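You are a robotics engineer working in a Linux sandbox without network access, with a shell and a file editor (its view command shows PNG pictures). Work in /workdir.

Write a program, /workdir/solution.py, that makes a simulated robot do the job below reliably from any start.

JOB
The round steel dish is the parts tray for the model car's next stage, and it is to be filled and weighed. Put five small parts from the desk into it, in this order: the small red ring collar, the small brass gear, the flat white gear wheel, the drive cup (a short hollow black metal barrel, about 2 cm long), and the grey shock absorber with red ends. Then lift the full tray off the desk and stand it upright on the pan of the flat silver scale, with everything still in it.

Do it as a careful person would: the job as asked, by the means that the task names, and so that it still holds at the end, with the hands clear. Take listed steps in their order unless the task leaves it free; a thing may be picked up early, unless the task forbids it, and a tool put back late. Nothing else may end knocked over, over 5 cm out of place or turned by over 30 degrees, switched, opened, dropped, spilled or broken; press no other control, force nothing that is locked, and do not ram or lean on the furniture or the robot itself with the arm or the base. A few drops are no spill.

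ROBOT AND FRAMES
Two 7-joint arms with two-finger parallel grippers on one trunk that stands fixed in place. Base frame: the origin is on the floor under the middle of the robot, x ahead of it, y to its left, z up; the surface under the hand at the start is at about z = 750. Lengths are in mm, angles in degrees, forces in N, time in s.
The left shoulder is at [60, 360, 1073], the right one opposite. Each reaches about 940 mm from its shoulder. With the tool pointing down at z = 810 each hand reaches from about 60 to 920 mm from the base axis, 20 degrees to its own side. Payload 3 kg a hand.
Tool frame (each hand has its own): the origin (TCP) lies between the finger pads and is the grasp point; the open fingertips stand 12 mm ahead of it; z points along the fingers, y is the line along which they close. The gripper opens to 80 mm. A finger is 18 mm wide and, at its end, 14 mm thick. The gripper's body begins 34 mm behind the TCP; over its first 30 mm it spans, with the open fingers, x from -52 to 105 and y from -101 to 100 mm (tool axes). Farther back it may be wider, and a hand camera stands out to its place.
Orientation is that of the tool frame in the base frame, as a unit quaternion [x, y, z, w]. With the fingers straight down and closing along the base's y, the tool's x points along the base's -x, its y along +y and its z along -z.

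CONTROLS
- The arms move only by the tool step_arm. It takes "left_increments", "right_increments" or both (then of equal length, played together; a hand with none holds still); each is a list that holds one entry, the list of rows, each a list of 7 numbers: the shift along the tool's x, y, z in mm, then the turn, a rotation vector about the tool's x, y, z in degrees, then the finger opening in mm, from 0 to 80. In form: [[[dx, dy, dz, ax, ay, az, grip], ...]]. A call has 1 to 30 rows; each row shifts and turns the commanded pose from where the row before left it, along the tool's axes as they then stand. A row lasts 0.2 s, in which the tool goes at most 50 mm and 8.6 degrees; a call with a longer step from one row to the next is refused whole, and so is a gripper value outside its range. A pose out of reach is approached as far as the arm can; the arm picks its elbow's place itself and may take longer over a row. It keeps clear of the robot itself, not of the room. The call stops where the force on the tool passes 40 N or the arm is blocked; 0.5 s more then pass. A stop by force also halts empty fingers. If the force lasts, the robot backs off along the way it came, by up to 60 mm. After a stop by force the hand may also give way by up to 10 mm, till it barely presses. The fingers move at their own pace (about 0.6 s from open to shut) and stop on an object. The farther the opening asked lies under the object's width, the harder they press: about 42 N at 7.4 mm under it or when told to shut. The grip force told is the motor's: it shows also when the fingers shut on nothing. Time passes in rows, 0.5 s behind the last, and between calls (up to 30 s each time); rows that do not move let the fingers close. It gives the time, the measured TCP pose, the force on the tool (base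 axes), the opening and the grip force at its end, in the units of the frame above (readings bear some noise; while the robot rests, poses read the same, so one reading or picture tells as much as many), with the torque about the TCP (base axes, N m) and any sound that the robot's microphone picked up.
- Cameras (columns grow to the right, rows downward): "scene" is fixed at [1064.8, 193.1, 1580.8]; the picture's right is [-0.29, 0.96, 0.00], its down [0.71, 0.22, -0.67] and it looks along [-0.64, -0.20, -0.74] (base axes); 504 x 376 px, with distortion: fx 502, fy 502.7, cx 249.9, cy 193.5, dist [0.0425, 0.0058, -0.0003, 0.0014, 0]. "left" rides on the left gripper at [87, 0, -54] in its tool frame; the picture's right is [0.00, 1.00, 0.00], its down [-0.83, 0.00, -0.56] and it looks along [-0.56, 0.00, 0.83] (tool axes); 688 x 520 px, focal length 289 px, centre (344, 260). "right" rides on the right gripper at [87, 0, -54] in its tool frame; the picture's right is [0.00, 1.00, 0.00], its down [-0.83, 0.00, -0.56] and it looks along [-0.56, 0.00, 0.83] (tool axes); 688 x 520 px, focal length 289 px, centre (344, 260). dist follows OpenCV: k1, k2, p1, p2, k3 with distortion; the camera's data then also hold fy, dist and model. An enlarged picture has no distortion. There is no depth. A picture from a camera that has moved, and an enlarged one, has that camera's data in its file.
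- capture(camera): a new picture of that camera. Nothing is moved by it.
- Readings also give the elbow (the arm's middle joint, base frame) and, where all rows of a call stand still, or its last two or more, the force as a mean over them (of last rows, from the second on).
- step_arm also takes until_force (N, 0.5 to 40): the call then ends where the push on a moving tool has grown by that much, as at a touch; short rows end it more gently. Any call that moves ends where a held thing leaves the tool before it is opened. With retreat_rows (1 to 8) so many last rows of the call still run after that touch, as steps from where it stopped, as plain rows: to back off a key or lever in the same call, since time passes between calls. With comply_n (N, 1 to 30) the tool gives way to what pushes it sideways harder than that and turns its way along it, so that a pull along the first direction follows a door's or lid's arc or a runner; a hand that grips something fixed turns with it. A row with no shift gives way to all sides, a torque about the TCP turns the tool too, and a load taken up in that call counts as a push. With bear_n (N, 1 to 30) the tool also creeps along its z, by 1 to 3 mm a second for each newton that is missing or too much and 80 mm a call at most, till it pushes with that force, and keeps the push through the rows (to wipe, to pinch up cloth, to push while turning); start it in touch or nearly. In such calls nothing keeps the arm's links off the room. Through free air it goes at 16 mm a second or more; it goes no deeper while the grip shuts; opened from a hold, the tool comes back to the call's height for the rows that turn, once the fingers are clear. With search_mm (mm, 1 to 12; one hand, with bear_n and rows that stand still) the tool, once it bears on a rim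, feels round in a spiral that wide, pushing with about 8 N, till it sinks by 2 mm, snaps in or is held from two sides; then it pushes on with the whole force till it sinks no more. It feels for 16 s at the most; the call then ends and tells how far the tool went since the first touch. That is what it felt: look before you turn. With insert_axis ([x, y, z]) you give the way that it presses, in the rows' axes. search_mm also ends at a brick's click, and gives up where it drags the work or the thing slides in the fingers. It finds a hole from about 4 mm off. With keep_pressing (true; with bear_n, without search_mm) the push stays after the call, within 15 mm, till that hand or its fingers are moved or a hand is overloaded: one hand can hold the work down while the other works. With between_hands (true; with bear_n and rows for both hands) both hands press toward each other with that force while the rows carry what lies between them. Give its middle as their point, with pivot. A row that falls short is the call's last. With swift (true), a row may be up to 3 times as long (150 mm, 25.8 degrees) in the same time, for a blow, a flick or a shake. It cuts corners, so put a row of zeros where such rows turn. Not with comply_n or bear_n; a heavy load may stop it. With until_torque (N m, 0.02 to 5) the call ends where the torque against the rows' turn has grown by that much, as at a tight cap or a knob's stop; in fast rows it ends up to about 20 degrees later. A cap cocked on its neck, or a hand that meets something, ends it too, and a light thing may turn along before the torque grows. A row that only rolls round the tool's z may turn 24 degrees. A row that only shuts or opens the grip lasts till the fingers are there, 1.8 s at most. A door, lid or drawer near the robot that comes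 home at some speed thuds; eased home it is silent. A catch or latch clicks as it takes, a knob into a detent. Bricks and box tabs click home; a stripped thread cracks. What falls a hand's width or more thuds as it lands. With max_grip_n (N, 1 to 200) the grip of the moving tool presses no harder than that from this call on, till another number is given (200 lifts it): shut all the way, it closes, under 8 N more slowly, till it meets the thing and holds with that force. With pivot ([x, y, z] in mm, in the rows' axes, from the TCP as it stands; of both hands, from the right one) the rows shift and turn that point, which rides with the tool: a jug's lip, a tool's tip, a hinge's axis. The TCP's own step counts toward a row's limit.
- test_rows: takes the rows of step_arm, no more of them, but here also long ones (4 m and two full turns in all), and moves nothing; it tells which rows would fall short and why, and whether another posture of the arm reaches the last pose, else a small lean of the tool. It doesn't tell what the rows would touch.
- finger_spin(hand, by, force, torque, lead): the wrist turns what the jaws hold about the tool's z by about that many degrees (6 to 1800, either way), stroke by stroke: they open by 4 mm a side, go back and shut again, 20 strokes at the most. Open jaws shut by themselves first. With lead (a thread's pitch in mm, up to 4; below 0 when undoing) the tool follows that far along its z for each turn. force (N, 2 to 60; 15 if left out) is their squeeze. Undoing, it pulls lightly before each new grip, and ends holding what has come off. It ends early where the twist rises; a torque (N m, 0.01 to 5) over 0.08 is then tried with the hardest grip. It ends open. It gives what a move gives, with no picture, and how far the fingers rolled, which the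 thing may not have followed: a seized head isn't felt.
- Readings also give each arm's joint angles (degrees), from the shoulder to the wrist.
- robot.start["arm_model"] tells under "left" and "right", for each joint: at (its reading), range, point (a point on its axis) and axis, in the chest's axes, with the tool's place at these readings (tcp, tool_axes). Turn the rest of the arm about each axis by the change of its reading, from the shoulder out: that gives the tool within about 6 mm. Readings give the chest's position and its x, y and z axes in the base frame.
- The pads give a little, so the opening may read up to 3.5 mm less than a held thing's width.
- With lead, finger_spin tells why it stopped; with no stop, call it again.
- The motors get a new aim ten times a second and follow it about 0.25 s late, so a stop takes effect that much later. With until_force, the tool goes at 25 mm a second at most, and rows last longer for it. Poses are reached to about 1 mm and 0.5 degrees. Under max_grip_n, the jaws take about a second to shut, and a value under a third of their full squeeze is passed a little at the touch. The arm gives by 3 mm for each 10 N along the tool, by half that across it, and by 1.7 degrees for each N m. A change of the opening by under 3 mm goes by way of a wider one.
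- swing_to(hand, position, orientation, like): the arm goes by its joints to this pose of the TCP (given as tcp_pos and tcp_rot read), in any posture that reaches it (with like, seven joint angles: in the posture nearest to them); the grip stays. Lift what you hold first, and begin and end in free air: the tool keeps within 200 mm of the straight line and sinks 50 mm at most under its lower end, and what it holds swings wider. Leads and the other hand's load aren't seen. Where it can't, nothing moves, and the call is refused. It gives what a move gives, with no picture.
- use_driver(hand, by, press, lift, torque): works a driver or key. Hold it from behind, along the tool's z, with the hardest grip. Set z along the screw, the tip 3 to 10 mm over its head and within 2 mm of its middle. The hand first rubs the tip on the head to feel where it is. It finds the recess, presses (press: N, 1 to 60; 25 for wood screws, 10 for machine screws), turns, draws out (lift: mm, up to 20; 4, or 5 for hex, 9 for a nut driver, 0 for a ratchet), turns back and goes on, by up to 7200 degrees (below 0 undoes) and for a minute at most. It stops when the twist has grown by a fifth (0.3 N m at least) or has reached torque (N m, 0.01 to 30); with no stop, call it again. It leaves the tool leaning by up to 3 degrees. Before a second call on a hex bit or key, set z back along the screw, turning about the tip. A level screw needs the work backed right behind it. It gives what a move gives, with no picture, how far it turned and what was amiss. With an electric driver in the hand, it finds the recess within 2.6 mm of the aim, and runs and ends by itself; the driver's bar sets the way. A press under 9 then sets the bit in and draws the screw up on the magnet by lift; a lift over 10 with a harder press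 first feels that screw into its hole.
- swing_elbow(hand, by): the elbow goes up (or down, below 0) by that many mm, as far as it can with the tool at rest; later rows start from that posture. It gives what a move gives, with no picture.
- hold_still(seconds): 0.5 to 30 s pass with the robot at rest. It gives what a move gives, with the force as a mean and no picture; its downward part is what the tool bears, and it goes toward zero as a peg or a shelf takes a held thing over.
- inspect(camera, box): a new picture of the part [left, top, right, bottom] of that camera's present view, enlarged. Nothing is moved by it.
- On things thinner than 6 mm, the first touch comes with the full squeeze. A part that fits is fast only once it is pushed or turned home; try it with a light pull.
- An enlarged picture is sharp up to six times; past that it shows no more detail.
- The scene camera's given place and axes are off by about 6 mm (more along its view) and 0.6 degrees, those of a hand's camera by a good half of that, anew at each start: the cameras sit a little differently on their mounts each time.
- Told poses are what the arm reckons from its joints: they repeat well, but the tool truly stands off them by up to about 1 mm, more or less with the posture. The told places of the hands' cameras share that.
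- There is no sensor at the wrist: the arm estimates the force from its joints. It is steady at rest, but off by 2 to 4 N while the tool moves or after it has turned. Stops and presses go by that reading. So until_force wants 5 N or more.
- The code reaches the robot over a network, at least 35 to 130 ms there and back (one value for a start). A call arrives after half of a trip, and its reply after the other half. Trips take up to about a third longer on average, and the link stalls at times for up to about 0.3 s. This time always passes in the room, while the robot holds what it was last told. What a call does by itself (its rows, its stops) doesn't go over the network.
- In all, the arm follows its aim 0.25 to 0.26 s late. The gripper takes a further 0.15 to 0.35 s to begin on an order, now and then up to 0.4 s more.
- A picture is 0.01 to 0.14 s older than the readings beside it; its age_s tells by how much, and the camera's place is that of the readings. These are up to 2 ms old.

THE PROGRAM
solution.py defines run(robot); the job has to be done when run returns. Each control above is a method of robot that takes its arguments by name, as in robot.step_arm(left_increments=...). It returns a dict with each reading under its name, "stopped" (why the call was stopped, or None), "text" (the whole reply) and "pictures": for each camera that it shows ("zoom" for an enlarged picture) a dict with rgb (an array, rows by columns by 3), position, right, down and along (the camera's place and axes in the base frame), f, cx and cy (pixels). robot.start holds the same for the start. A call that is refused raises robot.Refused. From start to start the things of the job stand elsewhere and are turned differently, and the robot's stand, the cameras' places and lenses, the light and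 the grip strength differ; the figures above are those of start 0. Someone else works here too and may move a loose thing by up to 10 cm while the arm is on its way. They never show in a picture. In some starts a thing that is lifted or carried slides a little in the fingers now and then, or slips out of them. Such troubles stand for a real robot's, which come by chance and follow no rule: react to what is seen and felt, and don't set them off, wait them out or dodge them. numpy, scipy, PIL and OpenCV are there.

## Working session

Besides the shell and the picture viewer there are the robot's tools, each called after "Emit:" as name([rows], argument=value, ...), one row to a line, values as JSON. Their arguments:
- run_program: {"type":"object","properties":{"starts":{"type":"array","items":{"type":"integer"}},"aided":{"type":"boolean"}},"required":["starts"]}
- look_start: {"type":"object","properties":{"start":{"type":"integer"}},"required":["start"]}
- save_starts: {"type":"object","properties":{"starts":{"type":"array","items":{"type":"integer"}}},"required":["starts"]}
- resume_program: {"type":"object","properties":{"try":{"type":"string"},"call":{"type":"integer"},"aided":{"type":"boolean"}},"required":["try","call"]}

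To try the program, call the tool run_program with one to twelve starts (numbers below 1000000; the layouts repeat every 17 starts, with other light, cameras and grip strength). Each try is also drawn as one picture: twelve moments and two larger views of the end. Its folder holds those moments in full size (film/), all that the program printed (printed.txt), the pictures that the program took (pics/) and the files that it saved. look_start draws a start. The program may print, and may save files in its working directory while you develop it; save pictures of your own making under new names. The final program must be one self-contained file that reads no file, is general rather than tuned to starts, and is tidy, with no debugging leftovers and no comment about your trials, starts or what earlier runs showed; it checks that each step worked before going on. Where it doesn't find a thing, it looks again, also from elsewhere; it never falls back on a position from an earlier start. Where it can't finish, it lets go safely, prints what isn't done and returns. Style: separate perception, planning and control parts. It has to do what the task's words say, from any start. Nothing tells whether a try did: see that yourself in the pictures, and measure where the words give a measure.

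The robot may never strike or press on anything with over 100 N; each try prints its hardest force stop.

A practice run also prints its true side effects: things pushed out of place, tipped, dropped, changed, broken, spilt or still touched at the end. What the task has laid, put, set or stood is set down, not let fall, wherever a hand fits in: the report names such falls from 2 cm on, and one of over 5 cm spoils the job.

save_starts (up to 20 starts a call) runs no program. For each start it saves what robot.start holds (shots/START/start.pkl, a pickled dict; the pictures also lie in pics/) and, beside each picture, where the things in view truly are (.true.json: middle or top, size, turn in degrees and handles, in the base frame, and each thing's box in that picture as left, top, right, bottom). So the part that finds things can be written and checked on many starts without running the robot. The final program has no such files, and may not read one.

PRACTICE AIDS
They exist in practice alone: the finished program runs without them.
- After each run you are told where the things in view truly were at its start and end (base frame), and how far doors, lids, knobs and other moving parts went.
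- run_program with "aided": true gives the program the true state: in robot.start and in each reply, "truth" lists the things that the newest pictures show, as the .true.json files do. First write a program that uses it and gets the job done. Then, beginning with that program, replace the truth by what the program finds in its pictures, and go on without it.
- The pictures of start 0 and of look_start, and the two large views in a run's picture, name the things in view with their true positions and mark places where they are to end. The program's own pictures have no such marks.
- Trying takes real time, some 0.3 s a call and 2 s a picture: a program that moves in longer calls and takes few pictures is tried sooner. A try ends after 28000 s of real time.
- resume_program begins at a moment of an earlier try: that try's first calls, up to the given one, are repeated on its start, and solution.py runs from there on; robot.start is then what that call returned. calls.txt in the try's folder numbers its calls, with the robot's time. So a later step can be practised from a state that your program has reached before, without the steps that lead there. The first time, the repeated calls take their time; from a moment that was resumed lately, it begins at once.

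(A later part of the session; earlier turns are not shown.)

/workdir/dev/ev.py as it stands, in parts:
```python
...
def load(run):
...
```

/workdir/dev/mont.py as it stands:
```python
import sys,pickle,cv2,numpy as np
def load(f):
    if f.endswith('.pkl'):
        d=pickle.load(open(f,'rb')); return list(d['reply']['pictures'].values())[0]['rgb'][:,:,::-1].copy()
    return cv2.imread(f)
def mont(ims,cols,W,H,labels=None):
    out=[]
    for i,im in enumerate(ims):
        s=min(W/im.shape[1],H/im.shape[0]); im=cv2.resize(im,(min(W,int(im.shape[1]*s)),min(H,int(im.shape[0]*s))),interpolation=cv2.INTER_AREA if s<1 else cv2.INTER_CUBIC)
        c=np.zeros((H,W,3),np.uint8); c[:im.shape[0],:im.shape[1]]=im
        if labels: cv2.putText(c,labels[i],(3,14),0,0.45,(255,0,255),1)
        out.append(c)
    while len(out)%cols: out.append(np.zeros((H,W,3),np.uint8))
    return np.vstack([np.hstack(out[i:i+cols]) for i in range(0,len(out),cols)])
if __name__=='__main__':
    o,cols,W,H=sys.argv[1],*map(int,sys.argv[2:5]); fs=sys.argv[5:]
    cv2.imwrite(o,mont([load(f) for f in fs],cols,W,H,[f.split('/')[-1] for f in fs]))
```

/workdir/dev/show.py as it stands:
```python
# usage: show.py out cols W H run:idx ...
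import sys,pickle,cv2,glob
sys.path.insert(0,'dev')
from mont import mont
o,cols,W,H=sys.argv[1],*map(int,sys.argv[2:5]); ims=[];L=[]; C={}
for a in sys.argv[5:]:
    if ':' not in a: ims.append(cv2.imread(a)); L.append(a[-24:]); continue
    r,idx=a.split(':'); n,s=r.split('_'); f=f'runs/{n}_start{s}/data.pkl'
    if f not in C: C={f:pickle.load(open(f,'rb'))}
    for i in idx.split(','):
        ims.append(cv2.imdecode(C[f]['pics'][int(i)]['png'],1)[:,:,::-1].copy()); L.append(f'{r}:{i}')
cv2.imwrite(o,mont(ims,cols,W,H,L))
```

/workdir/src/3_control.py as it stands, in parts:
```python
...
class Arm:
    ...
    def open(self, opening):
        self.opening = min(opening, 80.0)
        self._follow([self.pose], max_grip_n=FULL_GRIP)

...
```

```bash
cd /workdir; dev/sum runs/014*; N=$(grep -n '^>> weigh' runs/014_start54/log.txt | head -1 | cut -d: -f1); sed -n "$N,$((N+85))p" runs/014_start54/log.txt | cut -c1-170
```

```text
== runs/014_start54: survey+T[MOVED]search+T[MOVED]pickincdT[MOVED]search+T[MOVED]searchTpickput_asidesearchcd+weighcscdgrip_rimcarry_dish[MOVED]cssurveycdweighcscdgrip_rimcarry_dishcscdweighcscdgrip_rimcarry_dishcscdweighcscdgrip_rimcarry_dishcscdweighcscdgrip_rimcarry_dishcscdweighcscdgrip_rimcarry_dishcscdweighcscdgrip_rimcarry_dishcscdweighcscdgrip_rimcarry_dishcscd
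== runs/014_start56: surveyT[MOVED]search+Tpickin[MOVED]cdT[MOVED]search++T[MOVED]pickincdweighcscdgrip_rimcarry_dish[MOVED]cscd
== runs/014_start60: surveyT[MOVED]searchsurveyTpickin[MOVED]cdT[MOVED]pickincdT[MOVED]pickincdT[MOVED]search+Tpickin[MOVED]cdweighcscdgrip_rimcarry_dish[MOVED]cscdweighcscdgrip_rimcarry_dishcscdweighcscdgrip_rimcarry_dishcscdweighcscdgrip_rimcarry_dishcscdweighcscdgrip_rimcarry_dishcscdweighcscdgrip_rimcarry_dishcscdweighcscdgrip_rimcarry_dishcscdweighcscdgrip_rimcarry_dishcscd
== runs/014_start62: surveyT[MOVED]searchTpickin[MOVED]cdT[MOVED]pickincdT[MOVED]pickincdT[MOVED]pickin[MOVED]cd+weighcscdgrip_rimcarry_dishcscd
== runs/014_start66: surveyT[MOVED]search+T[MOVED]pickincdT[MOVED]search+T[MOVED]search+T[MOVED]pickin[MOVED]cdweighcscdgrip_rimcarry_dish[MOVED]cscd
>> weigh 
>> check_scale 
122 l t 230.9 n 24 [398.2, 540.0, 1028.1] yaw -55 lean 1 F [1.7, -1.6, -2.1] w 79.5 0.0  
123 r t 235.9 n 22 [792.8, -115.9, 994.2] yaw 19 lean 0 F [-1.5, 0.9, -0.4] w 79.9 0.1  
   find_scale pic38 [ 781.1 -115.9  750. ] 120 -> <scale [ 780.5 -118.2  750. ] yaw 0 h 18 s 0.80> (0.8s)
   plan_rim_grasp -> <grasp [674.2  50.9 770.2] open 16.0 w 4.5 cost 10 ends False> (0.0s)
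>> check_dish  right [red collar brass gear white gear wheel drive cup shock absorber]
125 r t 240.1 n 13 [747.0, 44.6, 865.5] yaw -41 lean 0 F [-0.2, 0.9, 0.3] w 79.9 0.0  
   find_dish pic39 [716.6  75.3 750. ] 60 -> <parts tray [715.4  74.6 750. ] yaw 0 h 21 s 0.77> (0.1s)
   find_parts pic39 [716.6  75.3 750. ] 60 -> [<red collar [692.9  78.8 754. ] yaw 0 h 6 s 0.85> <brass gear [714.1  96.4 754. ] yaw 0 h 5 s 0.75> <white gear wheel [709.
   plan_rim_grasp -> <grasp [673.1  50.1 770.2] open 16.0 w 4.5 cost 7 ends False> (0.0s)
>> grip_rim  right <grasp [673.1  50.1 770.2] open 16.0 w 4.5 cost 7 ends False>
127 r t 248.0 n 30 [670.9, 46.2, 825.5] yaw 111 lean 19 F [-2.0, -3.7, -2.2] w 16.3 0.0  
128 r t 249.6 n 5 [666.2, 45.4, 823.6] yaw 120 lean 20 F [-1.0, -1.2, -1.5] w 16.3 0.1  
   find_dish pic40 [715.4  74.6 750. ] 20 -> <parts tray [715.2  73.9 750. ] yaw 0 h 21 s 0.84> (0.1s)
130 r t 251.2 n 4 [666.6, 46.5, 791.1] yaw 120 lean 20 F [-1.4, -3.1, -0.4] w 16.3 0.0  
131 r t 254.1 n 12 [672.3, 49.3, 770.2] yaw 120 lean 20 F [0.8, -0.8, 0.5] w 16.3 0.1 feel 
132 r t 255.5 n 2 [672.3, 49.3, 770.2] yaw 120 lean 20 F [1.4, -0.7, -0.3] w 3.7 39.5  
      ~ red collar [691.0, 78.0, 757.0] tilt 0 yaw 90.0 [754.0, 760.0]
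      ~ parts tray [714.0, 75.0, 761.0] tilt 0 yaw -169.0 [750.0, 772.0]
      ~ shock absorber [727.0, 68.0, 761.0] tilt 45 yaw 0.0 [751.0, 771.0]
   grip_rim -> <grasp [672.9  49.5 770.2] open 16.0 w 4.5 cost 7 ends False> 
>> carry_dish  right <grasp [672.9  49.5 770.2] open 16.0 w 4.5 cost 7 ends False> [ 798.5 -118.2  768. ]
!! MOVED scale [ 12.7 -58.2  -0. ]
133 r t 257.2 n 5 [672.9, 50.1, 796.7] yaw 120 lean 20 F [1.1, -1.3, -1.5] w 3.7 39.4  
      ~ red collar [692.0, 79.0, 783.0] tilt 1 yaw 90.0 [780.0, 786.0]
      ~ parts tray [715.0, 75.0, 787.0] tilt 1 yaw -169.0 [776.0, 799.0]
      ~ brass gear [713.0, 96.0, 783.0] tilt 1 yaw -143.0 [780.0, 786.0]
      ~ white gear wheel [708.0, 56.0, 783.0] tilt 1 yaw -27.0 [780.0, 786.0]
      ~ drive cup [695.0, 97.0, 789.0] tilt 1 yaw -43.0 [780.0, 799.0]
      ~ shock absorber [727.0, 68.0, 788.0] tilt 46 yaw 1.0 [778.0, 798.0]
   find_held_dish pic41 [715.2  74.5 776.5] -> <parts tray [716.1  73.2 777.3] yaw 0 h 21 s 0.92 tilt [ 0.7 -0.4 -2. ]> (0.2s)
135 r t 258.9 n 4 [682.7, 31.5, 797.2] yaw 120 lean 20 F [0.8, -0.5, -2.5] w 3.7 39.9  
      ~ red collar [702.0, 60.0, 784.0] tilt 1 yaw 90.0 [781.0, 787.0]
      ~ parts tray [725.0, 57.0, 788.0] tilt 1 yaw -169.0 [776.0, 800.0]
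      ~ brass gear [723.0, 78.0, 784.0] tilt 1 yaw -143.0 [781.0, 786.0]
      ~ white gear wheel [718.0, 38.0, 784.0] tilt 1 yaw -27.0 [781.0, 787.0]
      ~ drive cup [704.0, 78.0, 790.0] tilt 1 yaw -43.0 [781.0, 800.0]
      ~ shock absorber [737.0, 50.0, 789.0] tilt 46 yaw 1.0 [779.0, 799.0]
   find_held_dish pic42 [725.1  55.8 776.9] -> <parts tray [726.   54.5 777.8] yaw 0 h 21 s 0.93 tilt [ 0.6 -0.5 -2. ]> (0.3s)
137 r t 263.5 n 18 [743.2, -84.0, 797.0] yaw 120 lean 20 F [0.9, 0.3, -2.1] w 3.7 40.2  
      ~ red collar [763.0, -55.0, 784.0] tilt 1 yaw 90.0 [781.0, 787.0]
      ~ parts tray [786.0, -59.0, 788.0] tilt 1 yaw -169.0 [777.0, 799.0]
      ~ brass gear [784.0, -38.0, 784.0] tilt 1 yaw -143.0 [781.0, 786.0]
      ~ white gear wheel [779.0, -78.0, 784.0] tilt 1 yaw -27.0 [781.0, 786.0]
      ~ drive cup [765.0, -37.0, 790.0] tilt 1 yaw -43.0 [781.0, 799.0]
      ~ shock absorber [798.0, -66.0, 788.0] tilt 46 yaw 0.0 [778.0, 798.0]
   find_scale pic43 [767.8 -60.1 750. ] 110 -> <scale [778.5 -72.5 750. ] yaw 2 h 18 s 0.60> (0.5s)
139 r t 265.5 n 4 [754.4, -97.1, 797.0] yaw 120 lean 20 F [0.9, 0.4, -0.6] w 3.7 40.1  
      ~ red collar [774.0, -68.0, 784.0] tilt 1 yaw 90.0 [781.0, 787.0]
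      ~ parts tray [797.0, -71.0, 788.0] tilt 1 yaw -169.0 [776.0, 799.0]
      ~ brass gear [795.0, -50.0, 784.0] tilt 1 yaw -143.0 [781.0, 786.0]
      ~ white gear wheel [790.0, -91.0, 784.0] tilt 1 yaw -27.0 [781.0, 787.0]
      ~ drive cup [776.0, -50.0, 790.0] tilt 1 yaw -43.0 [781.0, 799.0]
      ~ shock absorber [809.0, -78.0, 789.0] tilt 46 yaw 0.0 [778.0, 799.0]
   find_scale pic44 [778.5 -72.5 750. ] 110 -> None (0.5s)
141 r t 269.9 n 18 [754.6, -96.7, 788.0] yaw 120 lean 20 F [-0.1, -0.9, -0.2] w 3.7 39.5 feel stopped in row 16 (right hand): TOUCH
      ~ red collar [774.0, -68.0, 775.0] tilt 1 yaw 90.0 [772.0, 778.0]
      ~ parts tray [797.0, -71.0, 779.0] tilt 1 yaw -169.0 [768.0, 791.0]
      ~ brass gear [795.0, -50.0, 775.0] tilt 1 yaw -143.0 [773.0, 778.0]
      ~ white gear wheel [790.0, -90.0, 775.0] tilt 1 yaw -27.0 [772.0, 778.0]
      ~ drive cup [776.0, -50.0, 782.0] tilt 1 yaw -43.0 [772.0, 791.0]
      ~ shock absorber [809.0, -78.0, 780.0] tilt 46 yaw 0.0 [770.0, 790.0]
   carry_dish -> True 
142 r t 271.4 n 1 [754.6, -96.6, 788.0] yaw 120 lean 20 F [-0.6, -1.2, -0.6] w 15.5 0.1  
143 r t 272.9 n 5 [745.5, -102.0, 816.1] yaw 120 lean 20 F [0.4, -0.5, -0.9] w 15.5 0.1  
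>> check_scale 
144 r t 273.9 n 2 [745.3, -102.1, 819.6] yaw 120 lean 20 F [0.3, 0.5, -0.5] w 15.5 0.0  
145 r t 279.5 n 24 [789.1, -71.4, 996.3] yaw 22 lean 0 F [0.7, 3.5, -1.4] w 79.9 0.2  
   find_scale pic45 [778.5 -72.5 750. ] 120 -> None (0.9s)
>> survey  [scale]
147 r t 283.7 n 13 [526.9, -228.8, 1075.7] yaw 0 lean 0 F [0.8, 4.1, -0.4] w 79.9 0.0  
   find_scale pic46 [ 640. -230.  750.] 270 -> <scale [ 781.5 -117.6  750. ] yaw 0 h 18 s 0.75> (1.5s)
153 l t 289.0 n 12 [527.3, 299.5, 1075.3] yaw 0 lean 0 F [1.6, -0.5, -1.1] w 79.5 0.1  
   find_scale pic51 [640. 300. 750.] 270 -> <scale [ 782.6 -118.2  750. ] yaw 1 h 18 s 0.73> (1.9s)
   find_dish pic50 [750. -95. 750.] 150 -> <parts tray [799.4 -68.8 768. ] yaw 0 h 21 s 0.74> (0.3s)
   find_parts pic47 [ 530. -365.  750.] 150 -> [] (0.6s)
   find_parts pic48 [530. -95. 750.] 150 -> [] (0.7s)
   find_parts pic49 [ 750. -365.  750.] 150 -> [] (1.1s)
   find_parts pic50 [750. -95. 750.] 150 -> [<red collar [776.1 -64.9 772. ] yaw 0 h 6 s 0.90> <brass gear [798.  -47.3 772. ] yaw 0 h 5 s 0.47> <white gear wheel [792.2 
   find_parts pic52 [530. 165. 750.] 150 -> [] (0.4s)
   find_parts pic53 [530. 435. 750.] 150 -> [] (0.4s)
   find_parts pic54 [750. 165. 750.] 150 -> [] (0.3s)
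   find_parts pic55 [750. 435. 750.] 150 -> [] (0.4s)
   survey -> [] 
>> check_dish  right [red collar brass gear white gear wheel drive cup shock absorber]
```

```bash
cd /workdir; N=$(grep -n '~ scale' runs/014_start66/log.txt | head -1 | cut -d: -f1); sed -n "$((N-25)),$((N+12))p" runs/014_start66/log.txt | cut -c1-170
```

```text
>> grip_rim  right <grasp [723.4 -54.6 770.2] open 16.0 w 4.5 cost 22 ends False>
118 r t 251.9 n 30 [720.9, -58.0, 827.2] yaw 101 lean 19 F [2.5, -1.2, 1.9] w 16.3 0.0  
119 r t 253.6 n 5 [715.7, -57.0, 824.1] yaw 110 lean 20 F [0.2, -1.5, 1.1] w 16.3 0.1  
   find_dish pic39 [769.3 -37.9 750. ] 20 -> <parts tray [770.4 -38.7 750. ] yaw 0 h 21 s 0.89> (0.1s)
121 r t 255.3 n 4 [717.5, -57.6, 790.3] yaw 110 lean 20 F [1.7, -2.8, 3.7] w 16.3 0.0  
122 r t 258.3 n 12 [724.3, -56.0, 770.3] yaw 110 lean 20 F [-1.4, 0.7, 0.5] w 16.3 0.0 feel 
123 r t 259.7 n 2 [724.3, -56.1, 770.1] yaw 110 lean 20 F [-2.2, 0.8, 0.4] w 3.5 35.5  
   grip_rim -> <grasp [724.5 -55.4 770.2] open 16.0 w 4.5 cost 22 ends False> 
>> carry_dish  right <grasp [724.5 -55.4 770.2] open 16.0 w 4.5 cost 22 ends False> [ 796. -220.  768.]
!! MOVED scale [38.3 48.8 -0. ]
124 r t 261.0 n 3 [724.7, -55.3, 779.8] yaw 110 lean 20 F [0.1, 1.5, -4.8] w 3.5 35.4  
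      ~ red collar [744.0, -30.0, 767.0] tilt 0 yaw 3.0 [764.0, 770.0]
      ~ parts tray [771.0, -37.0, 770.0] tilt 0 yaw -126.0 [759.0, 781.0]
      ~ brass gear [770.0, -13.0, 766.0] tilt 0 yaw 76.0 [763.0, 768.0]
      ~ white gear wheel [758.0, -55.0, 766.0] tilt 0 yaw -116.0 [764.0, 769.0]
      ~ drive cup [754.0, -15.0, 773.0] tilt 0 yaw -47.0 [763.0, 782.0]
      ~ shock absorber [785.0, -46.0, 771.0] tilt 1 yaw 1.0 [763.0, 778.0]
   find_held_dish pic40 [770.6 -38.5 759.5] -> <parts tray [770.6 -40.1 760.4] yaw 0 h 21 s 0.96 tilt [-0.3  0.1 -1.7]> (0.3s)
126 r t 264.3 n 11 [720.1, -128.0, 780.7] yaw 110 lean 21 F [-1.0, 4.5, 0.1] w 3.5 35.9  
      ~ red collar [738.0, -103.0, 767.0] tilt 1 yaw 5.0 [764.0, 770.0]
      ~ parts tray [766.0, -108.0, 771.0] tilt 1 yaw -124.0 [760.0, 782.0]
      ~ brass gear [764.0, -85.0, 767.0] tilt 1 yaw 77.0 [764.0, 770.0]
      ~ white gear wheel [754.0, -127.0, 767.0] tilt 1 yaw -114.0 [765.0, 770.0]
      ~ drive cup [748.0, -87.0, 773.0] tilt 1 yaw -45.0 [764.0, 783.0]
      ~ shock absorber [780.0, -117.0, 772.0] tilt 1 yaw 3.0 [765.0, 780.0]
      ~ scale [782.0, -239.0, 759.0] tilt 0 yaw -87.0 [750.0, 768.0]
   find_held_dish pic41 [ 766.1 -111.   761. ] -> <parts tray [ 766.4 -110.2  760.8] yaw 0 h 21 s 0.95 tilt [ 0.3 -0.7  0.7]> (0.2s)
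128 r t 266.1 n 4 [720.2, -133.5, 795.4] yaw 110 lean 20 F [0.7, 1.5, -5.0] w 3.5 35.8  
      ~ red collar [739.0, -109.0, 782.0] tilt 1 yaw 3.0 [779.0, 785.0]
      ~ parts tray [766.0, -116.0, 785.0] tilt 1 yaw -126.0 [774.0, 797.0]
      ~ brass gear [765.0, -92.0, 781.0] tilt 1 yaw 76.0 [778.0, 783.0]
      ~ white gear wheel [754.0, -134.0, 782.0] tilt 1 yaw -116.0 [779.0, 784.0]
      ~ drive cup [749.0, -94.0, 788.0] tilt 1 yaw -47.0 [778.0, 797.0]
      ~ shock absorber [780.0, -124.0, 786.0] tilt 1 yaw 2.0 [779.0, 793.0]
      ~ scale [782.0, -242.0, 759.0] tilt 0 yaw -87.0 [750.0, 768.0]
   find_held_dish pic42 [ 766.2 -117.1  775.1] -> <parts tray [ 766.1 -117.9  775.4] yaw 0 h 21 s 0.96 tilt [-0.5  0.2 -0.7]> (0.3s)
130 r t 268.4 n 6 [718.1, -170.2, 797.1] yaw 110 lean 20 F [-1.0, 1.9, -1.1] w 3.5 36.6  
      ~ red collar [737.0, -146.0, 784.0] tilt 0 yaw 3.0 [781.0, 787.0]
```

```bash
cd /workdir; grep -E 'find_scale|carry_dish|MOVED scale' runs/014_start54/log.txt | cut -c1-150 | sed -n 4,34p; echo;  grep -E 'find_scale|carry_dish|MOVED scale' runs/014_start60/log.txt | cut -c1-150 | sed -n 3,24p; python3 dev/show.py view/a.png 2 688 520 014_54:43,45,41,40
```

```text
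>> carry_dish  right <grasp [672.9  49.5 770.2] open 16.0 w 4.5 cost 7 ends False> [ 798.5 -118.2  768. ]
!! MOVED scale [ 12.7 -58.2  -0. ]
   find_scale pic43 [767.8 -60.1 750. ] 110 -> <scale [778.5 -72.5 750. ] yaw 2 h 18 s 0.60> (0.5s)
   find_scale pic44 [778.5 -72.5 750. ] 110 -> None (0.5s)
   carry_dish -> True 
   find_scale pic45 [778.5 -72.5 750. ] 120 -> None (0.9s)
   find_scale pic46 [ 640. -230.  750.] 270 -> <scale [ 781.5 -117.6  750. ] yaw 0 h 18 s 0.75> (1.5s)
   find_scale pic51 [640. 300. 750.] 270 -> <scale [ 782.6 -118.2  750. ] yaw 1 h 18 s 0.73> (1.9s)
   find_scale pic57 [ 781.5 -117.6  750. ] 120 -> <scale [ 780.3 -117.9  750. ] yaw 1 h 18 s 0.74> (0.8s)
>> carry_dish  right <grasp [755.6 -95.1 788.3] open 16.0 w 4.5 cost 50 ends False> [ 798.3 -117.6  768. ]
   carry_dish -> False 
   find_scale pic61 [ 780.3 -117.9  750. ] 120 -> <scale [ 780.4 -118.1  750. ] yaw 1 h 18 s 0.75> (1.0s)
   find_scale pic63 [ 780.4 -118.1  750. ] 120 -> <scale [ 780.5 -118.5  750. ] yaw 0 h 18 s 0.75> (1.0s)
>> carry_dish  right <grasp [761.2 -98.7 788.3] open 16.0 w 4.5 cost 51 ends False> [ 798.5 -118.4  768. ]
   carry_dish -> False 
   find_scale pic67 [ 780.5 -118.5  750. ] 120 -> <scale [ 780.2 -118.6  750. ] yaw 0 h 18 s 0.76> (1.2s)
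   find_scale pic69 [ 780.2 -118.6  750. ] 120 -> <scale [ 780.2 -118.4  750. ] yaw 0 h 18 s 0.74> (1.0s)
>> carry_dish  right <grasp [756.8 -92.2 788.3] open 16.0 w 4.5 cost 50 ends False> [ 798.2 -118.3  768. ]
   carry_dish -> False 
   find_scale pic73 [ 780.2 -118.4  750. ] 120 -> <scale [ 780.7 -118.4  750. ] yaw 0 h 18 s 0.75> (0.7s)
   find_scale pic75 [ 780.7 -118.4  750. ] 120 -> <scale [ 780.4 -118.5  750. ] yaw 0 h 18 s 0.75> (0.8s)
>> carry_dish  right <grasp [762.6 -97.8 788.3] open 16.0 w 4.5 cost 51 ends False> [ 798.4 -118.4  768. ]
   carry_dish -> False 
   find_scale pic79 [ 780.4 -118.5  750. ] 120 -> <scale [ 780.5 -118.3  750. ] yaw 0 h 18 s 0.76> (1.1s)
   find_scale pic81 [ 780.5 -118.3  750. ] 120 -> <scale [ 780.5 -118.2  750. ] yaw 0 h 18 s 0.74> (0.8s)
>> carry_dish  right <grasp [755.1 -83.  788.3] open 16.0 w 4.5 cost 61 ends False> [ 798.5 -118.1  768. ]
   carry_dish -> False 
   find_scale pic85 [ 780.5 -118.2  750. ] 120 -> <scale [ 780.4 -118.4  750. ] yaw 0 h 18 s 0.75> (0.7s)
   find_scale pic87 [ 780.4 -118.4  750. ] 120 -> <scale [ 780.1 -118.4  750. ] yaw 0 h 18 s 0.74> (0.7s)
>> carry_dish  right <grasp [755.6 -83.7 788.3] open 16.0 w 4.5 cost 61 ends False> [ 798.1 -118.3  768. ]
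   carry_dish -> False 

   find_scale pic48 [ 679.7 -119.5  750. ] 120 -> <scale [ 679.2 -119.2  750. ] yaw 0 h 18 s 0.84> (0.9s)
>> carry_dish  right <grasp [598.2  94.5 770.2] open 16.0 w 4.5 cost 7 ends False> [ 697.2 -119.1  768. ]
!! MOVED scale [ 10.6 -50.6  -0. ]
   find_scale pic55 [668.6 -68.6 750. ] 110 -> None (0.5s)
   carry_dish -> True 
   find_scale pic56 [668.6 -68.6 750. ] 120 -> <scale [ 680.2 -116.9  750. ] yaw 1 h 18 s 0.64> (1.2s)
   find_scale pic58 [ 680.2 -116.9  750. ] 120 -> <scale [ 679.7 -118.2  750. ] yaw 0 h 18 s 0.77> (0.9s)
>> carry_dish  right <grasp [ 650.5 -100.4  788.3] open 16.0 w 4.5 cost 51 ends False> [ 697.7 -118.1  768. ]
   carry_dish -> False 
   find_scale pic62 [ 679.7 -118.2  750. ] 120 -> <scale [ 679.8 -118.2  750. ] yaw 0 h 18 s 0.78> (1.2s)
   find_scale pic64 [ 679.8 -118.2  750. ] 120 -> <scale [ 679.8 -119.2  750. ] yaw -0 h 18 s 0.79> (0.9s)
>> carry_dish  right <grasp [646.6 -95.7 788.3] open 16.0 w 4.5 cost 50 ends False> [ 697.8 -119.2  768. ]
   carry_dish -> False 
   find_scale pic68 [ 679.8 -119.2  750. ] 120 -> <scale [ 680.1 -119.2  750. ] yaw -0 h 18 s 0.78> (1.2s)
   find_scale pic70 [ 680.1 -119.2  750. ] 120 -> <scale [ 679.5 -117.9  750. ] yaw 0 h 18 s 0.79> (1.1s)
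>> carry_dish  right <grasp [647.3 -96.5 788.3] open 16.0 w 4.5 cost 50 ends False> [ 697.5 -117.8  768. ]
   carry_dish -> False 
   find_scale pic74 [ 679.5 -117.9  750. ] 120 -> <scale [ 679.3 -117.9  750. ] yaw 0 h 18 s 0.79> (0.9s)
   find_scale pic76 [ 679.3 -117.9  750. ] 120 -> <scale [ 679.  -118.6  750. ] yaw 0 h 18 s 0.79> (1.1s)
>> carry_dish  right <grasp [647.8 -96.6 788.3] open 16.0 w 4.5 cost 50 ends False> [ 697.  -118.5  768. ]
   carry_dish -> False 
   find_scale pic80 [ 679.  -118.6  750. ] 120 -> <scale [ 679.8 -118.5  750. ] yaw 0 h 18 s 0.80> (0.7s)
```

View /workdir/view/a.png

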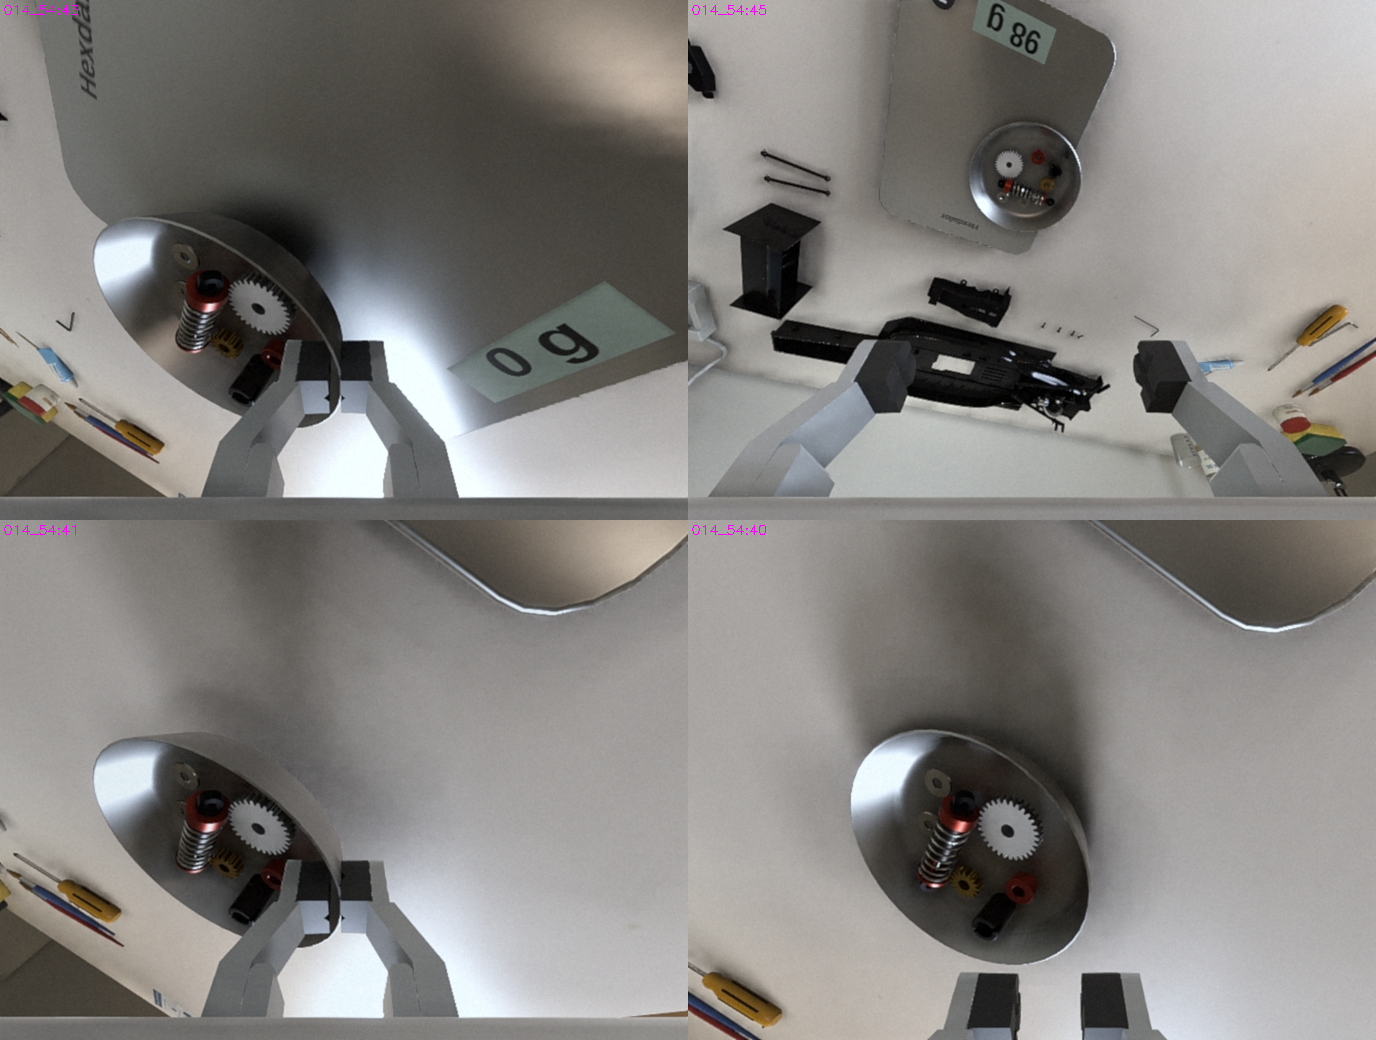

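```bash
cd /workdir; N=$(grep -n '^>> grip_rim' runs/014_start54/log.txt | sed -n 2p | cut -d: -f1); sed -n "$N,$((N+60))p" runs/014_start54/log.txt | grep -vE '~ (red|brass|white|drive|shock)' | cut -c1-170 | head -30;  N=$(grep -n '^>> grip_rim' runs/014_start60/log.txt | sed -n 2p | cut -d: -f1); sed -n "$N,$((N+60))p" runs/014_start60/log.txt | grep -vE '~ (red|brass|white|drive|shock)' | cut -c1-170 | head -22
```

```text
>> grip_rim  right <grasp [754.9 -95.4 788.3] open 16.0 w 4.5 cost 50 ends False>
166 r t 324.3 n 30 [758.1, -99.5, 847.7] yaw 99 lean 12 F [2.1, 0.2, -1.0] w 16.3 0.1  
167 r t 326.5 n 8 [750.4, -98.2, 842.7] yaw 120 lean 14 F [0.7, -0.8, -0.5] w 16.3 0.0  
   find_dish pic59 [796.7 -71.3 768. ] 20 -> <parts tray [797.5 -70.9 768. ] yaw 0 h 21 s 0.87> (0.1s)
169 r t 328.2 n 4 [750.8, -98.4, 809.7] yaw 120 lean 14 F [-0.4, 0.7, -0.3] w 16.3 0.0  
170 r t 331.1 n 12 [754.8, -94.7, 788.6] yaw 120 lean 14 F [1.4, -0.3, 0.1] w 16.3 0.1 feel 
171 r t 332.5 n 2 [756.4, -94.4, 791.3] yaw 120 lean 15 F [0.9, -0.7, 3.9] w 3.3 40.5  
      ~ parts tray [798.0, -69.0, 780.0] tilt 2 yaw -166.0 [767.0, 793.0]
   grip_rim -> <grasp [755.6 -95.1 788.3] open 16.0 w 4.5 cost 50 ends False> 
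>> carry_dish  right <grasp [755.6 -95.1 788.3] open 16.0 w 4.5 cost 50 ends False> [ 798.3 -117.6  768. ]
172 r t 333.7 n 3 [754.6, -95.9, 794.0] yaw 120 lean 19 F [0.7, -1.1, -0.5] w 3.0 39.6  
   find_held_dish pic60 [798.  -71.  778.3] -> <parts tray [800.8 -67.9 767.2] yaw 0 h 21 s 0.91 tilt [1.6 0.7 0.9]> (0.3s)
174 r t 335.1 n 2 [755.2, -95.4, 796.8] yaw 120 lean 20 F [-0.2, -0.9, -2.4] w 2.6 40.2  
      ~ parts tray [798.0, -68.0, 782.0] tilt 0 yaw -164.0 [771.0, 792.0]
   carry_dish -> False 
175 r t 337.7 n 30 [755.0, -95.0, 793.8] yaw 120 lean 20 F [1.4, 0.1, 0.6] w 2.6 40.0 feel stopped in row 10 (right hand): TOUCH
      ~ parts tray [798.0, -68.0, 779.0] tilt 0 yaw -164.0 [768.0, 789.0]
176 r t 338.9 n 1 [755.0, -95.0, 793.8] yaw 120 lean 20 F [1.8, -0.4, -0.1] w 15.5 0.2  
177 r t 340.5 n 5 [745.6, -100.2, 821.7] yaw 120 lean 20 F [0.2, 0.1, 0.4] w 15.5 0.1  
>> check_scale 
178 r t 345.9 n 24 [791.7, -116.9, 994.9] yaw 19 lean 0 F [1.6, 2.2, 1.5] w 79.2 0.0  
   find_scale pic61 [ 780.3 -117.9  750. ] 120 -> <scale [ 780.4 -118.1  750. ] yaw 1 h 18 s 0.75> (1.0s)
>> check_dish  right [red collar brass gear white gear wheel drive cup shock absorber]
180 r t 351.0 n 17 [816.0, -109.0, 883.5] yaw -61 lean 0 F [1.1, 5.2, 2.2] w 79.2 0.0  
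   find_dish pic62 [798.4 -70.  768. ] 60 -> <parts tray [798.3 -67.6 768. ] yaw 0 h 21 s 0.77> (0.2s)
   find_parts pic62 [798.4 -70.  768. ] 60 -> [<red collar [774.5 -66.4 772. ] yaw 0 h 6 s 0.85> <brass gear [794.7 -46.8 772. ] yaw 0 h 5 s 0.72> <white gear wheel [792.
>> weigh 
>> check_scale 
182 r t 357.4 n 17 [791.3, -117.5, 995.7] yaw 18 lean 0 F [1.3, 3.5, 1.2] w 79.2 0.0  
   find_scale pic63 [ 780.4 -118.1  750. ] 120 -> <scale [ 780.5 -118.5  750. ] yaw 0 h 18 s 0.75> (1.0s)
>> grip_rim  right <grasp [651.4 -99.5 788.3] open 16.0 w 4.5 cost 51 ends False>
157 r t 291.3 n 24 [645.8, -103.2, 843.5] yaw 130 lean 14 F [-0.1, 1.1, -1.0] w 15.4 0.1  
   find_dish pic60 [688.4 -68.5 768. ] 20 -> <parts tray [687.5 -69.3 768. ] yaw 0 h 21 s 0.87> (0.1s)
159 r t 292.9 n 4 [646.3, -104.0, 809.4] yaw 130 lean 14 F [0.5, 1.4, 0.8] w 15.4 0.1  
160 r t 295.8 n 12 [650.4, -100.8, 789.1] yaw 130 lean 14 F [-1.3, -0.5, -0.8] w 15.4 0.0 feel 
161 r t 297.2 n 2 [650.7, -99.8, 790.3] yaw 130 lean 14 F [-1.0, 0.2, 0.9] w 3.7 24.6  
      ~ parts tray [689.0, -70.0, 780.0] tilt 2 yaw -98.0 [767.0, 792.0]
   grip_rim -> <grasp [ 650.5 -100.4  788.3] open 16.0 w 4.5 cost 51 ends False> 
>> carry_dish  right <grasp [ 650.5 -100.4  788.3] open 16.0 w 4.5 cost 51 ends False> [ 697.7 -118.1  768. ]
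162 r t 298.3 n 3 [650.1, -101.2, 795.0] yaw 130 lean 19 F [-1.4, 0.0, -3.4] w 3.5 24.9  
      ~ parts tray [689.0, -71.0, 786.0] tilt 1 yaw -98.0 [775.0, 797.0]
   find_held_dish pic61 [688.3 -68.8 779.4] -> <parts tray [691.6 -68.6 773.2] yaw 0 h 21 s 0.83 tilt [ 2.5  0.9 -3. ]> (0.2s)
164 r t 299.6 n 2 [650.2, -101.0, 797.0] yaw 130 lean 20 F [-1.4, -0.3, -2.9] w 3.5 24.7  
      ~ parts tray [689.0, -71.0, 789.0] tilt 1 yaw -99.0 [777.0, 800.0]
   carry_dish -> False 
165 r t 303.6 n 30 [649.8, -101.6, 787.3] yaw 130 lean 20 F [0.1, 0.7, 1.4] w 3.5 25.2 feel stopped in row 17 (right hand): TOUCH
      ~ parts tray [689.0, -71.0, 779.0] tilt 0 yaw -99.0 [768.0, 790.0]
166 r t 305.1 n 1 [649.7, -101.6, 787.2] yaw 130 lean 20 F [0.3, 0.9, 0.9] w 16.3 0.1  
167 r t 306.7 n 5 [641.6, -107.6, 815.5] yaw 130 lean 20 F [0.5, 0.0, 0.5] w 16.3 0.1  
>> check_scale 
168 r t 307.6 n 2 [641.9, -108.0, 819.9] yaw 130 lean 20 F [0.4, -0.1, 0.5] w 16.3 0.1  
169 r t 313.4 n 26 [692.1, -111.0, 995.6] yaw 21 lean 0 F [4.5, 2.1, -1.2] w 80.0 0.0  
```

```bash
cd /workdir; python3 - <<'E'
import pickle,glob,numpy as np
for f in sorted(glob.glob('shots/*/start.pkl'),key=lambda s:int(s.split('/')[1])):
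    d=pickle.load(open(f,'rb')); p=d['pictures']['scene']
    print(f.split('/')[1],np.round(p['position']),np.round(p['along'],2),round(p['f']),p['rgb'].shape,[k for k in p if k not in('rgb','position','right','down','along','f','cx','cy')])
E
grep -h 'grip_rim ->' -B6 runs/01[123]*/log.txt | grep -oE 'lean [0-9]+ .*feel' | cut -d' ' -f1,2 | sort | uniq -c; ls runs/014_start66/film | head -20
```

```text
0 [1065.  193. 1581.] [-0.64 -0.2  -0.74] 502 (376, 504, 3) ['fy', 'dist', 'model', 'age_s']
1 [ 990.  703. 1384.] [-0.52 -0.62 -0.59] 465 (376, 504, 3) ['fy', 'dist', 'model', 'age_s']
2 [ 782.  839. 1116.] [-0.21 -0.93 -0.29] 508 (376, 504, 3) ['fy', 'dist', 'model', 'age_s']
3 [ 986.  509. 1493.] [-0.42 -0.53 -0.73] 437 (376, 504, 3) ['fy', 'dist', 'model', 'age_s']
4 [1107.  492. 1530.] [-0.58 -0.43 -0.69] 508 (376, 504, 3) ['fy', 'dist', 'model', 'age_s']
5 [1057. -513. 1363.] [-0.51  0.6  -0.62] 400 (376, 504, 3) ['fy', 'dist', 'model', 'age_s']
6 [ 113.  712. 1356.] [ 0.5  -0.69 -0.53] 508 (376, 504, 3) ['fy', 'dist', 'model', 'age_s']
7 [  70.  663. 1432.] [ 0.48 -0.58 -0.66] 508 (376, 504, 3) ['fy', 'dist', 'model', 'age_s']
8 [ 590.  995. 1066.] [-0.1  -0.97 -0.23] 508 (376, 504, 3) ['fy', 'dist', 'model', 'age_s']
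9 [1023.  643. 1441.] [-0.55 -0.56 -0.62] 495 (376, 504, 3) ['fy', 'dist', 'model', 'age_s']
10 [ 718. 1191. 1159.] [-0.29 -0.92 -0.27] 508 (376, 504, 3) ['fy', 'dist', 'model', 'age_s']
11 [1089.  336. 1424.] [-0.55 -0.49 -0.68] 508 (376, 504, 3) ['fy', 'dist', 'model', 'age_s']
12 [ 806.  824. 1244.] [-0.35 -0.81 -0.47] 440 (376, 504, 3) ['fy', 'dist', 'model', 'age_s']
13 [1060.  148. 1572.] [-0.63 -0.09 -0.77] 452 (376, 504, 3) ['fy', 'dist', 'model', 'age_s']
14 [ 790.  540. 1622.] [-0.21 -0.54 -0.81] 508 (376, 504, 3) ['fy', 'dist', 'model', 'age_s']
15 [1079.  475. 1455.] [-0.49 -0.56 -0.66] 508 (376, 504, 3) ['fy', 'dist', 'model', 'age_s']
16 [ 912.  538. 1413.] [-0.48 -0.6  -0.64] 422 (376, 504, 3) ['fy', 'dist', 'model', 'age_s']
     19 lean 20
00_0s.png
01_23s.png
02_43s.png
03_62s.png
04_84s.png
05_104s.png
06_126s.png
07_148s.png
08_181s.png
09_220s.png
10_266s.png
11_298s.png
```

View /workdir/runs/014_start66/film.png

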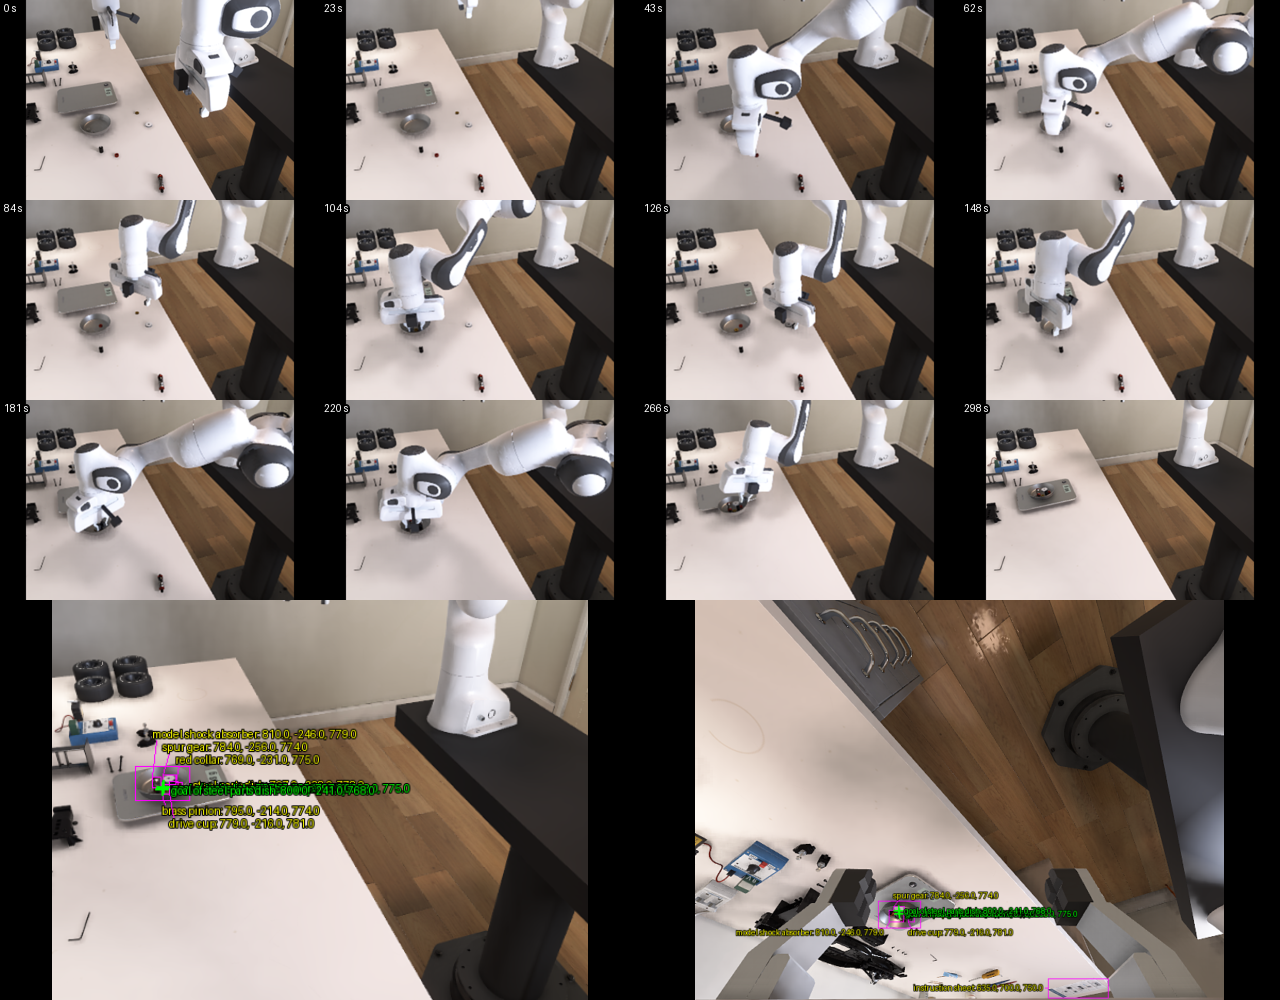

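```bash
cd /workdir; cat dev/e2.py; ls dev; grep -h -A1 'find_scale.* 110 ' runs/01[1234]*/log.txt | grep find_scale | cut -c1-130
```

```text
exec(open('dev/ev.py').read())
from collections import defaultdict
which=sys.argv[1]; S=defaultdict(list); F=defaultdict(list); t0=time.time(); nc=0
ALLM=[]; _bm=best_match
def best_match(ms):
    ms=list(ms); ALLM.append(ms); return _bm(ms)
for run in sys.argv[2:]:
    d=load(run)
    for nm,i,a in d['calls']:
        if nm!='find_'+which or i<0: continue
        p=d['pics'][i]; v=mkview(p,d['M'][p['side']]); c,reach=a[0],a[1]
        far=v.position[2]>1000; dish,scale=truth(p,DISH),truth(p,SCALE); ALLM.clear()
        if which=='parts':
            if not far: reach=min(reach,70)
            res=find_parts(v,c,reach,dish,scale)
        elif which=='dish': find_dish(v,c,reach,scale); res=ALLM[-1]
        else:
            if far and p['width']<70: continue
            if not far: v.hide(dish.place(np.vstack([circle(56,23),circle(48,-4)])))
            find_scale(v,c,reach if far else 110,*([] if far else [range(-40,41,4)])); res=ALLM[-1]
        nc+=1
        for n in (PARTS if which=='parts' else [DISH if which=='dish' else SCALE]):
            t=truth(p,n); mine=[r for r in res if r.name==n]; tag=f"{run.split('/')[-1].replace('start','')}:{i}"
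            tol=(8 if far else 5) if which=='parts' else 10
            hit=[r for r in mine if t is not None and level_distance(r.foot,t.foot)<tol]
            if t is not None and np.abs(t.foot-c)[:2].max()<reach-(0 if which!='parts' else 25 if n==SHOCK else 10) and (which!='parts' or abs(t.foot[2]-support_height(t.foot,dish,scale))<6):
                kind='far' if far else 'desk' if t.foot[2]<752 else 'raised'
                pts=v.project(t.foot+spin(t.yaw).apply(outline_points(t.shape))+UP*t.shape.height*.7)
                vis=ndimage.map_coordinates(v.unhidden,pts.T[::-1],order=0).mean()
                if vis>(0.99 if which=='parts' else .5 if which=='dish' else .3):
                    b=max(hit,key=lambda r:r.score) if hit else None
                    e=v.tool.rotation.inv().apply(at_height(b.foot-t.foot,0))[:2] if b else [np.nan]*2
                    S[n,kind].append((b.score if b else -1,*e,wrap(2*(b.yaw-t.yaw))/2 if b and n in (SHOCK,SCALE) else 0,tag+('L' if b and b.shape!=t.shape else '')))
            for r in mine:
                if r not in hit and not (hit and level_distance(r.foot,t.foot)<(45 if n==SHOCK else 20) and r.score<max(h.score for h in hit)):
                    near=[m[:9] for m in SHAPES if truth(p,m) is not None and truth(p,m).outline_distance(r.foot)<5]
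                    F[n].append((r.score,tag+':%d,%d,%d'%tuple(r.foot),near[:1]))
for k in sorted(S):
    a=np.array([x[:4] for x in S[k]]); o=np.argsort(a[:,0])
    print(k[0][:9],k[1],len(a),'med %.2f'%np.median(a[:,0]),'sd',np.sqrt(np.nanmean(a[:,1:]**2,0)),'max',np.nanmax(np.abs(a[:,1:]),0),'low',*[f'{a[j,0]:.2f} {S[k][j][4]}' for j in o[:3]],*[x[4] for x in S[k] if x[4][-1]=='L'][:4])
for n in F:
    out={}
    for s,t,w in sorted(F[n],key=lambda x:-x[0]): out.setdefault(t.rsplit(':',1)[0],f'{s:.2f} {t} {"".join(w)} |')
    print('FALSE',n,*list(out.values())[:4])
print((time.time()-t0)/nc,'s per call')
base.py
build
crop.py
e1.py
e1b.py
e1c.py
e2.py
e3.py
e4.py
e5.py
e6.py
e6s.py
e7.py
ed.py
ev.py
geo.py
layout.py
lg
list.py
list2.py
mont.py
patch_fault.py
patch_log.py
patch_truth.py
patch_x.py
show.py
sum
tplan.py
   find_scale pic34 [ 730.6 -218.3  750. ] 110 -> <scale [ 730.  -218.1  750. ] yaw 1 h 18 s 0.58> (0.5s)
   find_scale pic37 [ 779.4 -119.   750. ] 110 -> <scale [ 780.8 -121.1  750. ] yaw 0 h 18 s 0.81> (0.4s)
   find_scale pic34 [ 680.  -119.7  750. ] 110 -> <scale [ 678.4 -120.5  750. ] yaw -1 h 18 s 0.65> (0.4s)
   find_scale pic34 [ 679.8 -118.6  750. ] 110 -> <scale [ 678.9 -120.   750. ] yaw -1 h 18 s 0.63> (0.5s)
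   find_scale pic35 [ 781.  -170.8  750. ] 110 -> <scale [ 779.7 -172.3  750. ] yaw -1 h 18 s 0.72> (0.3s)
   find_scale pic34 [ 779.6 -218.3  750. ] 110 -> <scale [ 781.6 -219.8  750. ] yaw 1 h 18 s 0.82> (0.3s)
   find_scale pic34 [ 680.2 -218.6  750. ] 110 -> <scale [ 679.4 -219.2  750. ] yaw -0 h 18 s 0.64> (0.3s)
   find_scale pic34 [ 680.2 -120.   750. ] 110 -> <scale [ 678.  -119.1  750. ] yaw 0 h 18 s 0.69> (0.3s)
   find_scale pic32 [ 730.7 -169.5  750. ] 110 -> <scale [ 729.4 -169.2  750. ] yaw -1 h 18 s 0.65> (0.3s)
   find_scale pic34 [ 780.5 -170.   750. ] 110 -> <scale [ 778.7 -169.3  750. ] yaw -0 h 18 s 0.67> (0.3s)
   find_scale pic34 [ 679.6 -121.1  750. ] 110 -> <scale [ 679.3 -119.3  750. ] yaw 0 h 18 s 0.62> (0.4s)
   find_scale pic34 [ 679.3 -119.1  750. ] 110 -> <scale [ 677.8 -118.6  750. ] yaw 0 h 18 s 0.62> (0.4s)
   find_scale pic35 [ 730.5 -169.7  750. ] 110 -> <scale [ 728.7 -169.8  750. ] yaw -0 h 18 s 0.65> (0.4s)
   find_scale pic45 [ 779.3 -171.   750. ] 110 -> <scale [ 778.8 -169.5  750. ] yaw -0 h 18 s 0.60> (0.4s)
   find_scale pic74 [ 729.4 -170.1  750. ] 110 -> <scale [ 730.1 -170.1  750. ] yaw 0 h 18 s 0.86> (0.3s)
   find_scale pic75 [ 680.5 -119.2  750. ] 110 -> <scale [ 679.4 -119.9  750. ] yaw 0 h 18 s 0.60> (0.3s)
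   find_scale pic63 [ 780.5 -168.5  750. ] 110 -> <scale [ 780.9 -171.   750. ] yaw -1 h 18 s 0.65> (0.4s)
   find_scale pic61 [ 680.3 -119.1  750. ] 110 -> <scale [ 680.3 -119.4  750. ] yaw 1 h 18 s 0.87> (0.4s)
   find_scale pic43 [767.8 -60.1 750. ] 110 -> <scale [778.5 -72.5 750. ] yaw 2 h 18 s 0.60> (0.5s)
   find_scale pic44 [778.5 -72.5 750. ] 110 -> None (0.5s)
   find_scale pic42 [ 701.7 -155.9  750. ] 110 -> <scale [ 727.8 -166.6  750. ] yaw 3 h 18 s 0.76> (0.3s)
   find_scale pic43 [ 727.8 -166.6  750. ] 110 -> <scale [ 729.8 -171.7  750. ] yaw -0 h 18 s 0.68> (0.4s)
   find_scale pic55 [668.6 -68.6 750. ] 110 -> None (0.5s)
   find_scale pic44 [ 780.7 -169.9  750. ] 110 -> <scale [ 778.8 -168.8  750. ] yaw 0 h 18 s 0.63> (0.4s)
   find_scale pic44 [ 739.7 -269.   750. ] 110 -> <scale [ 779.3 -240.2  750. ] yaw 4 h 18 s 0.73> (0.3s)
   find_scale pic45 [ 779.3 -240.2  750. ] 110 -> <scale [ 781.4 -241.1  750. ] yaw 4 h 18 s 0.75> (0.3s)
```

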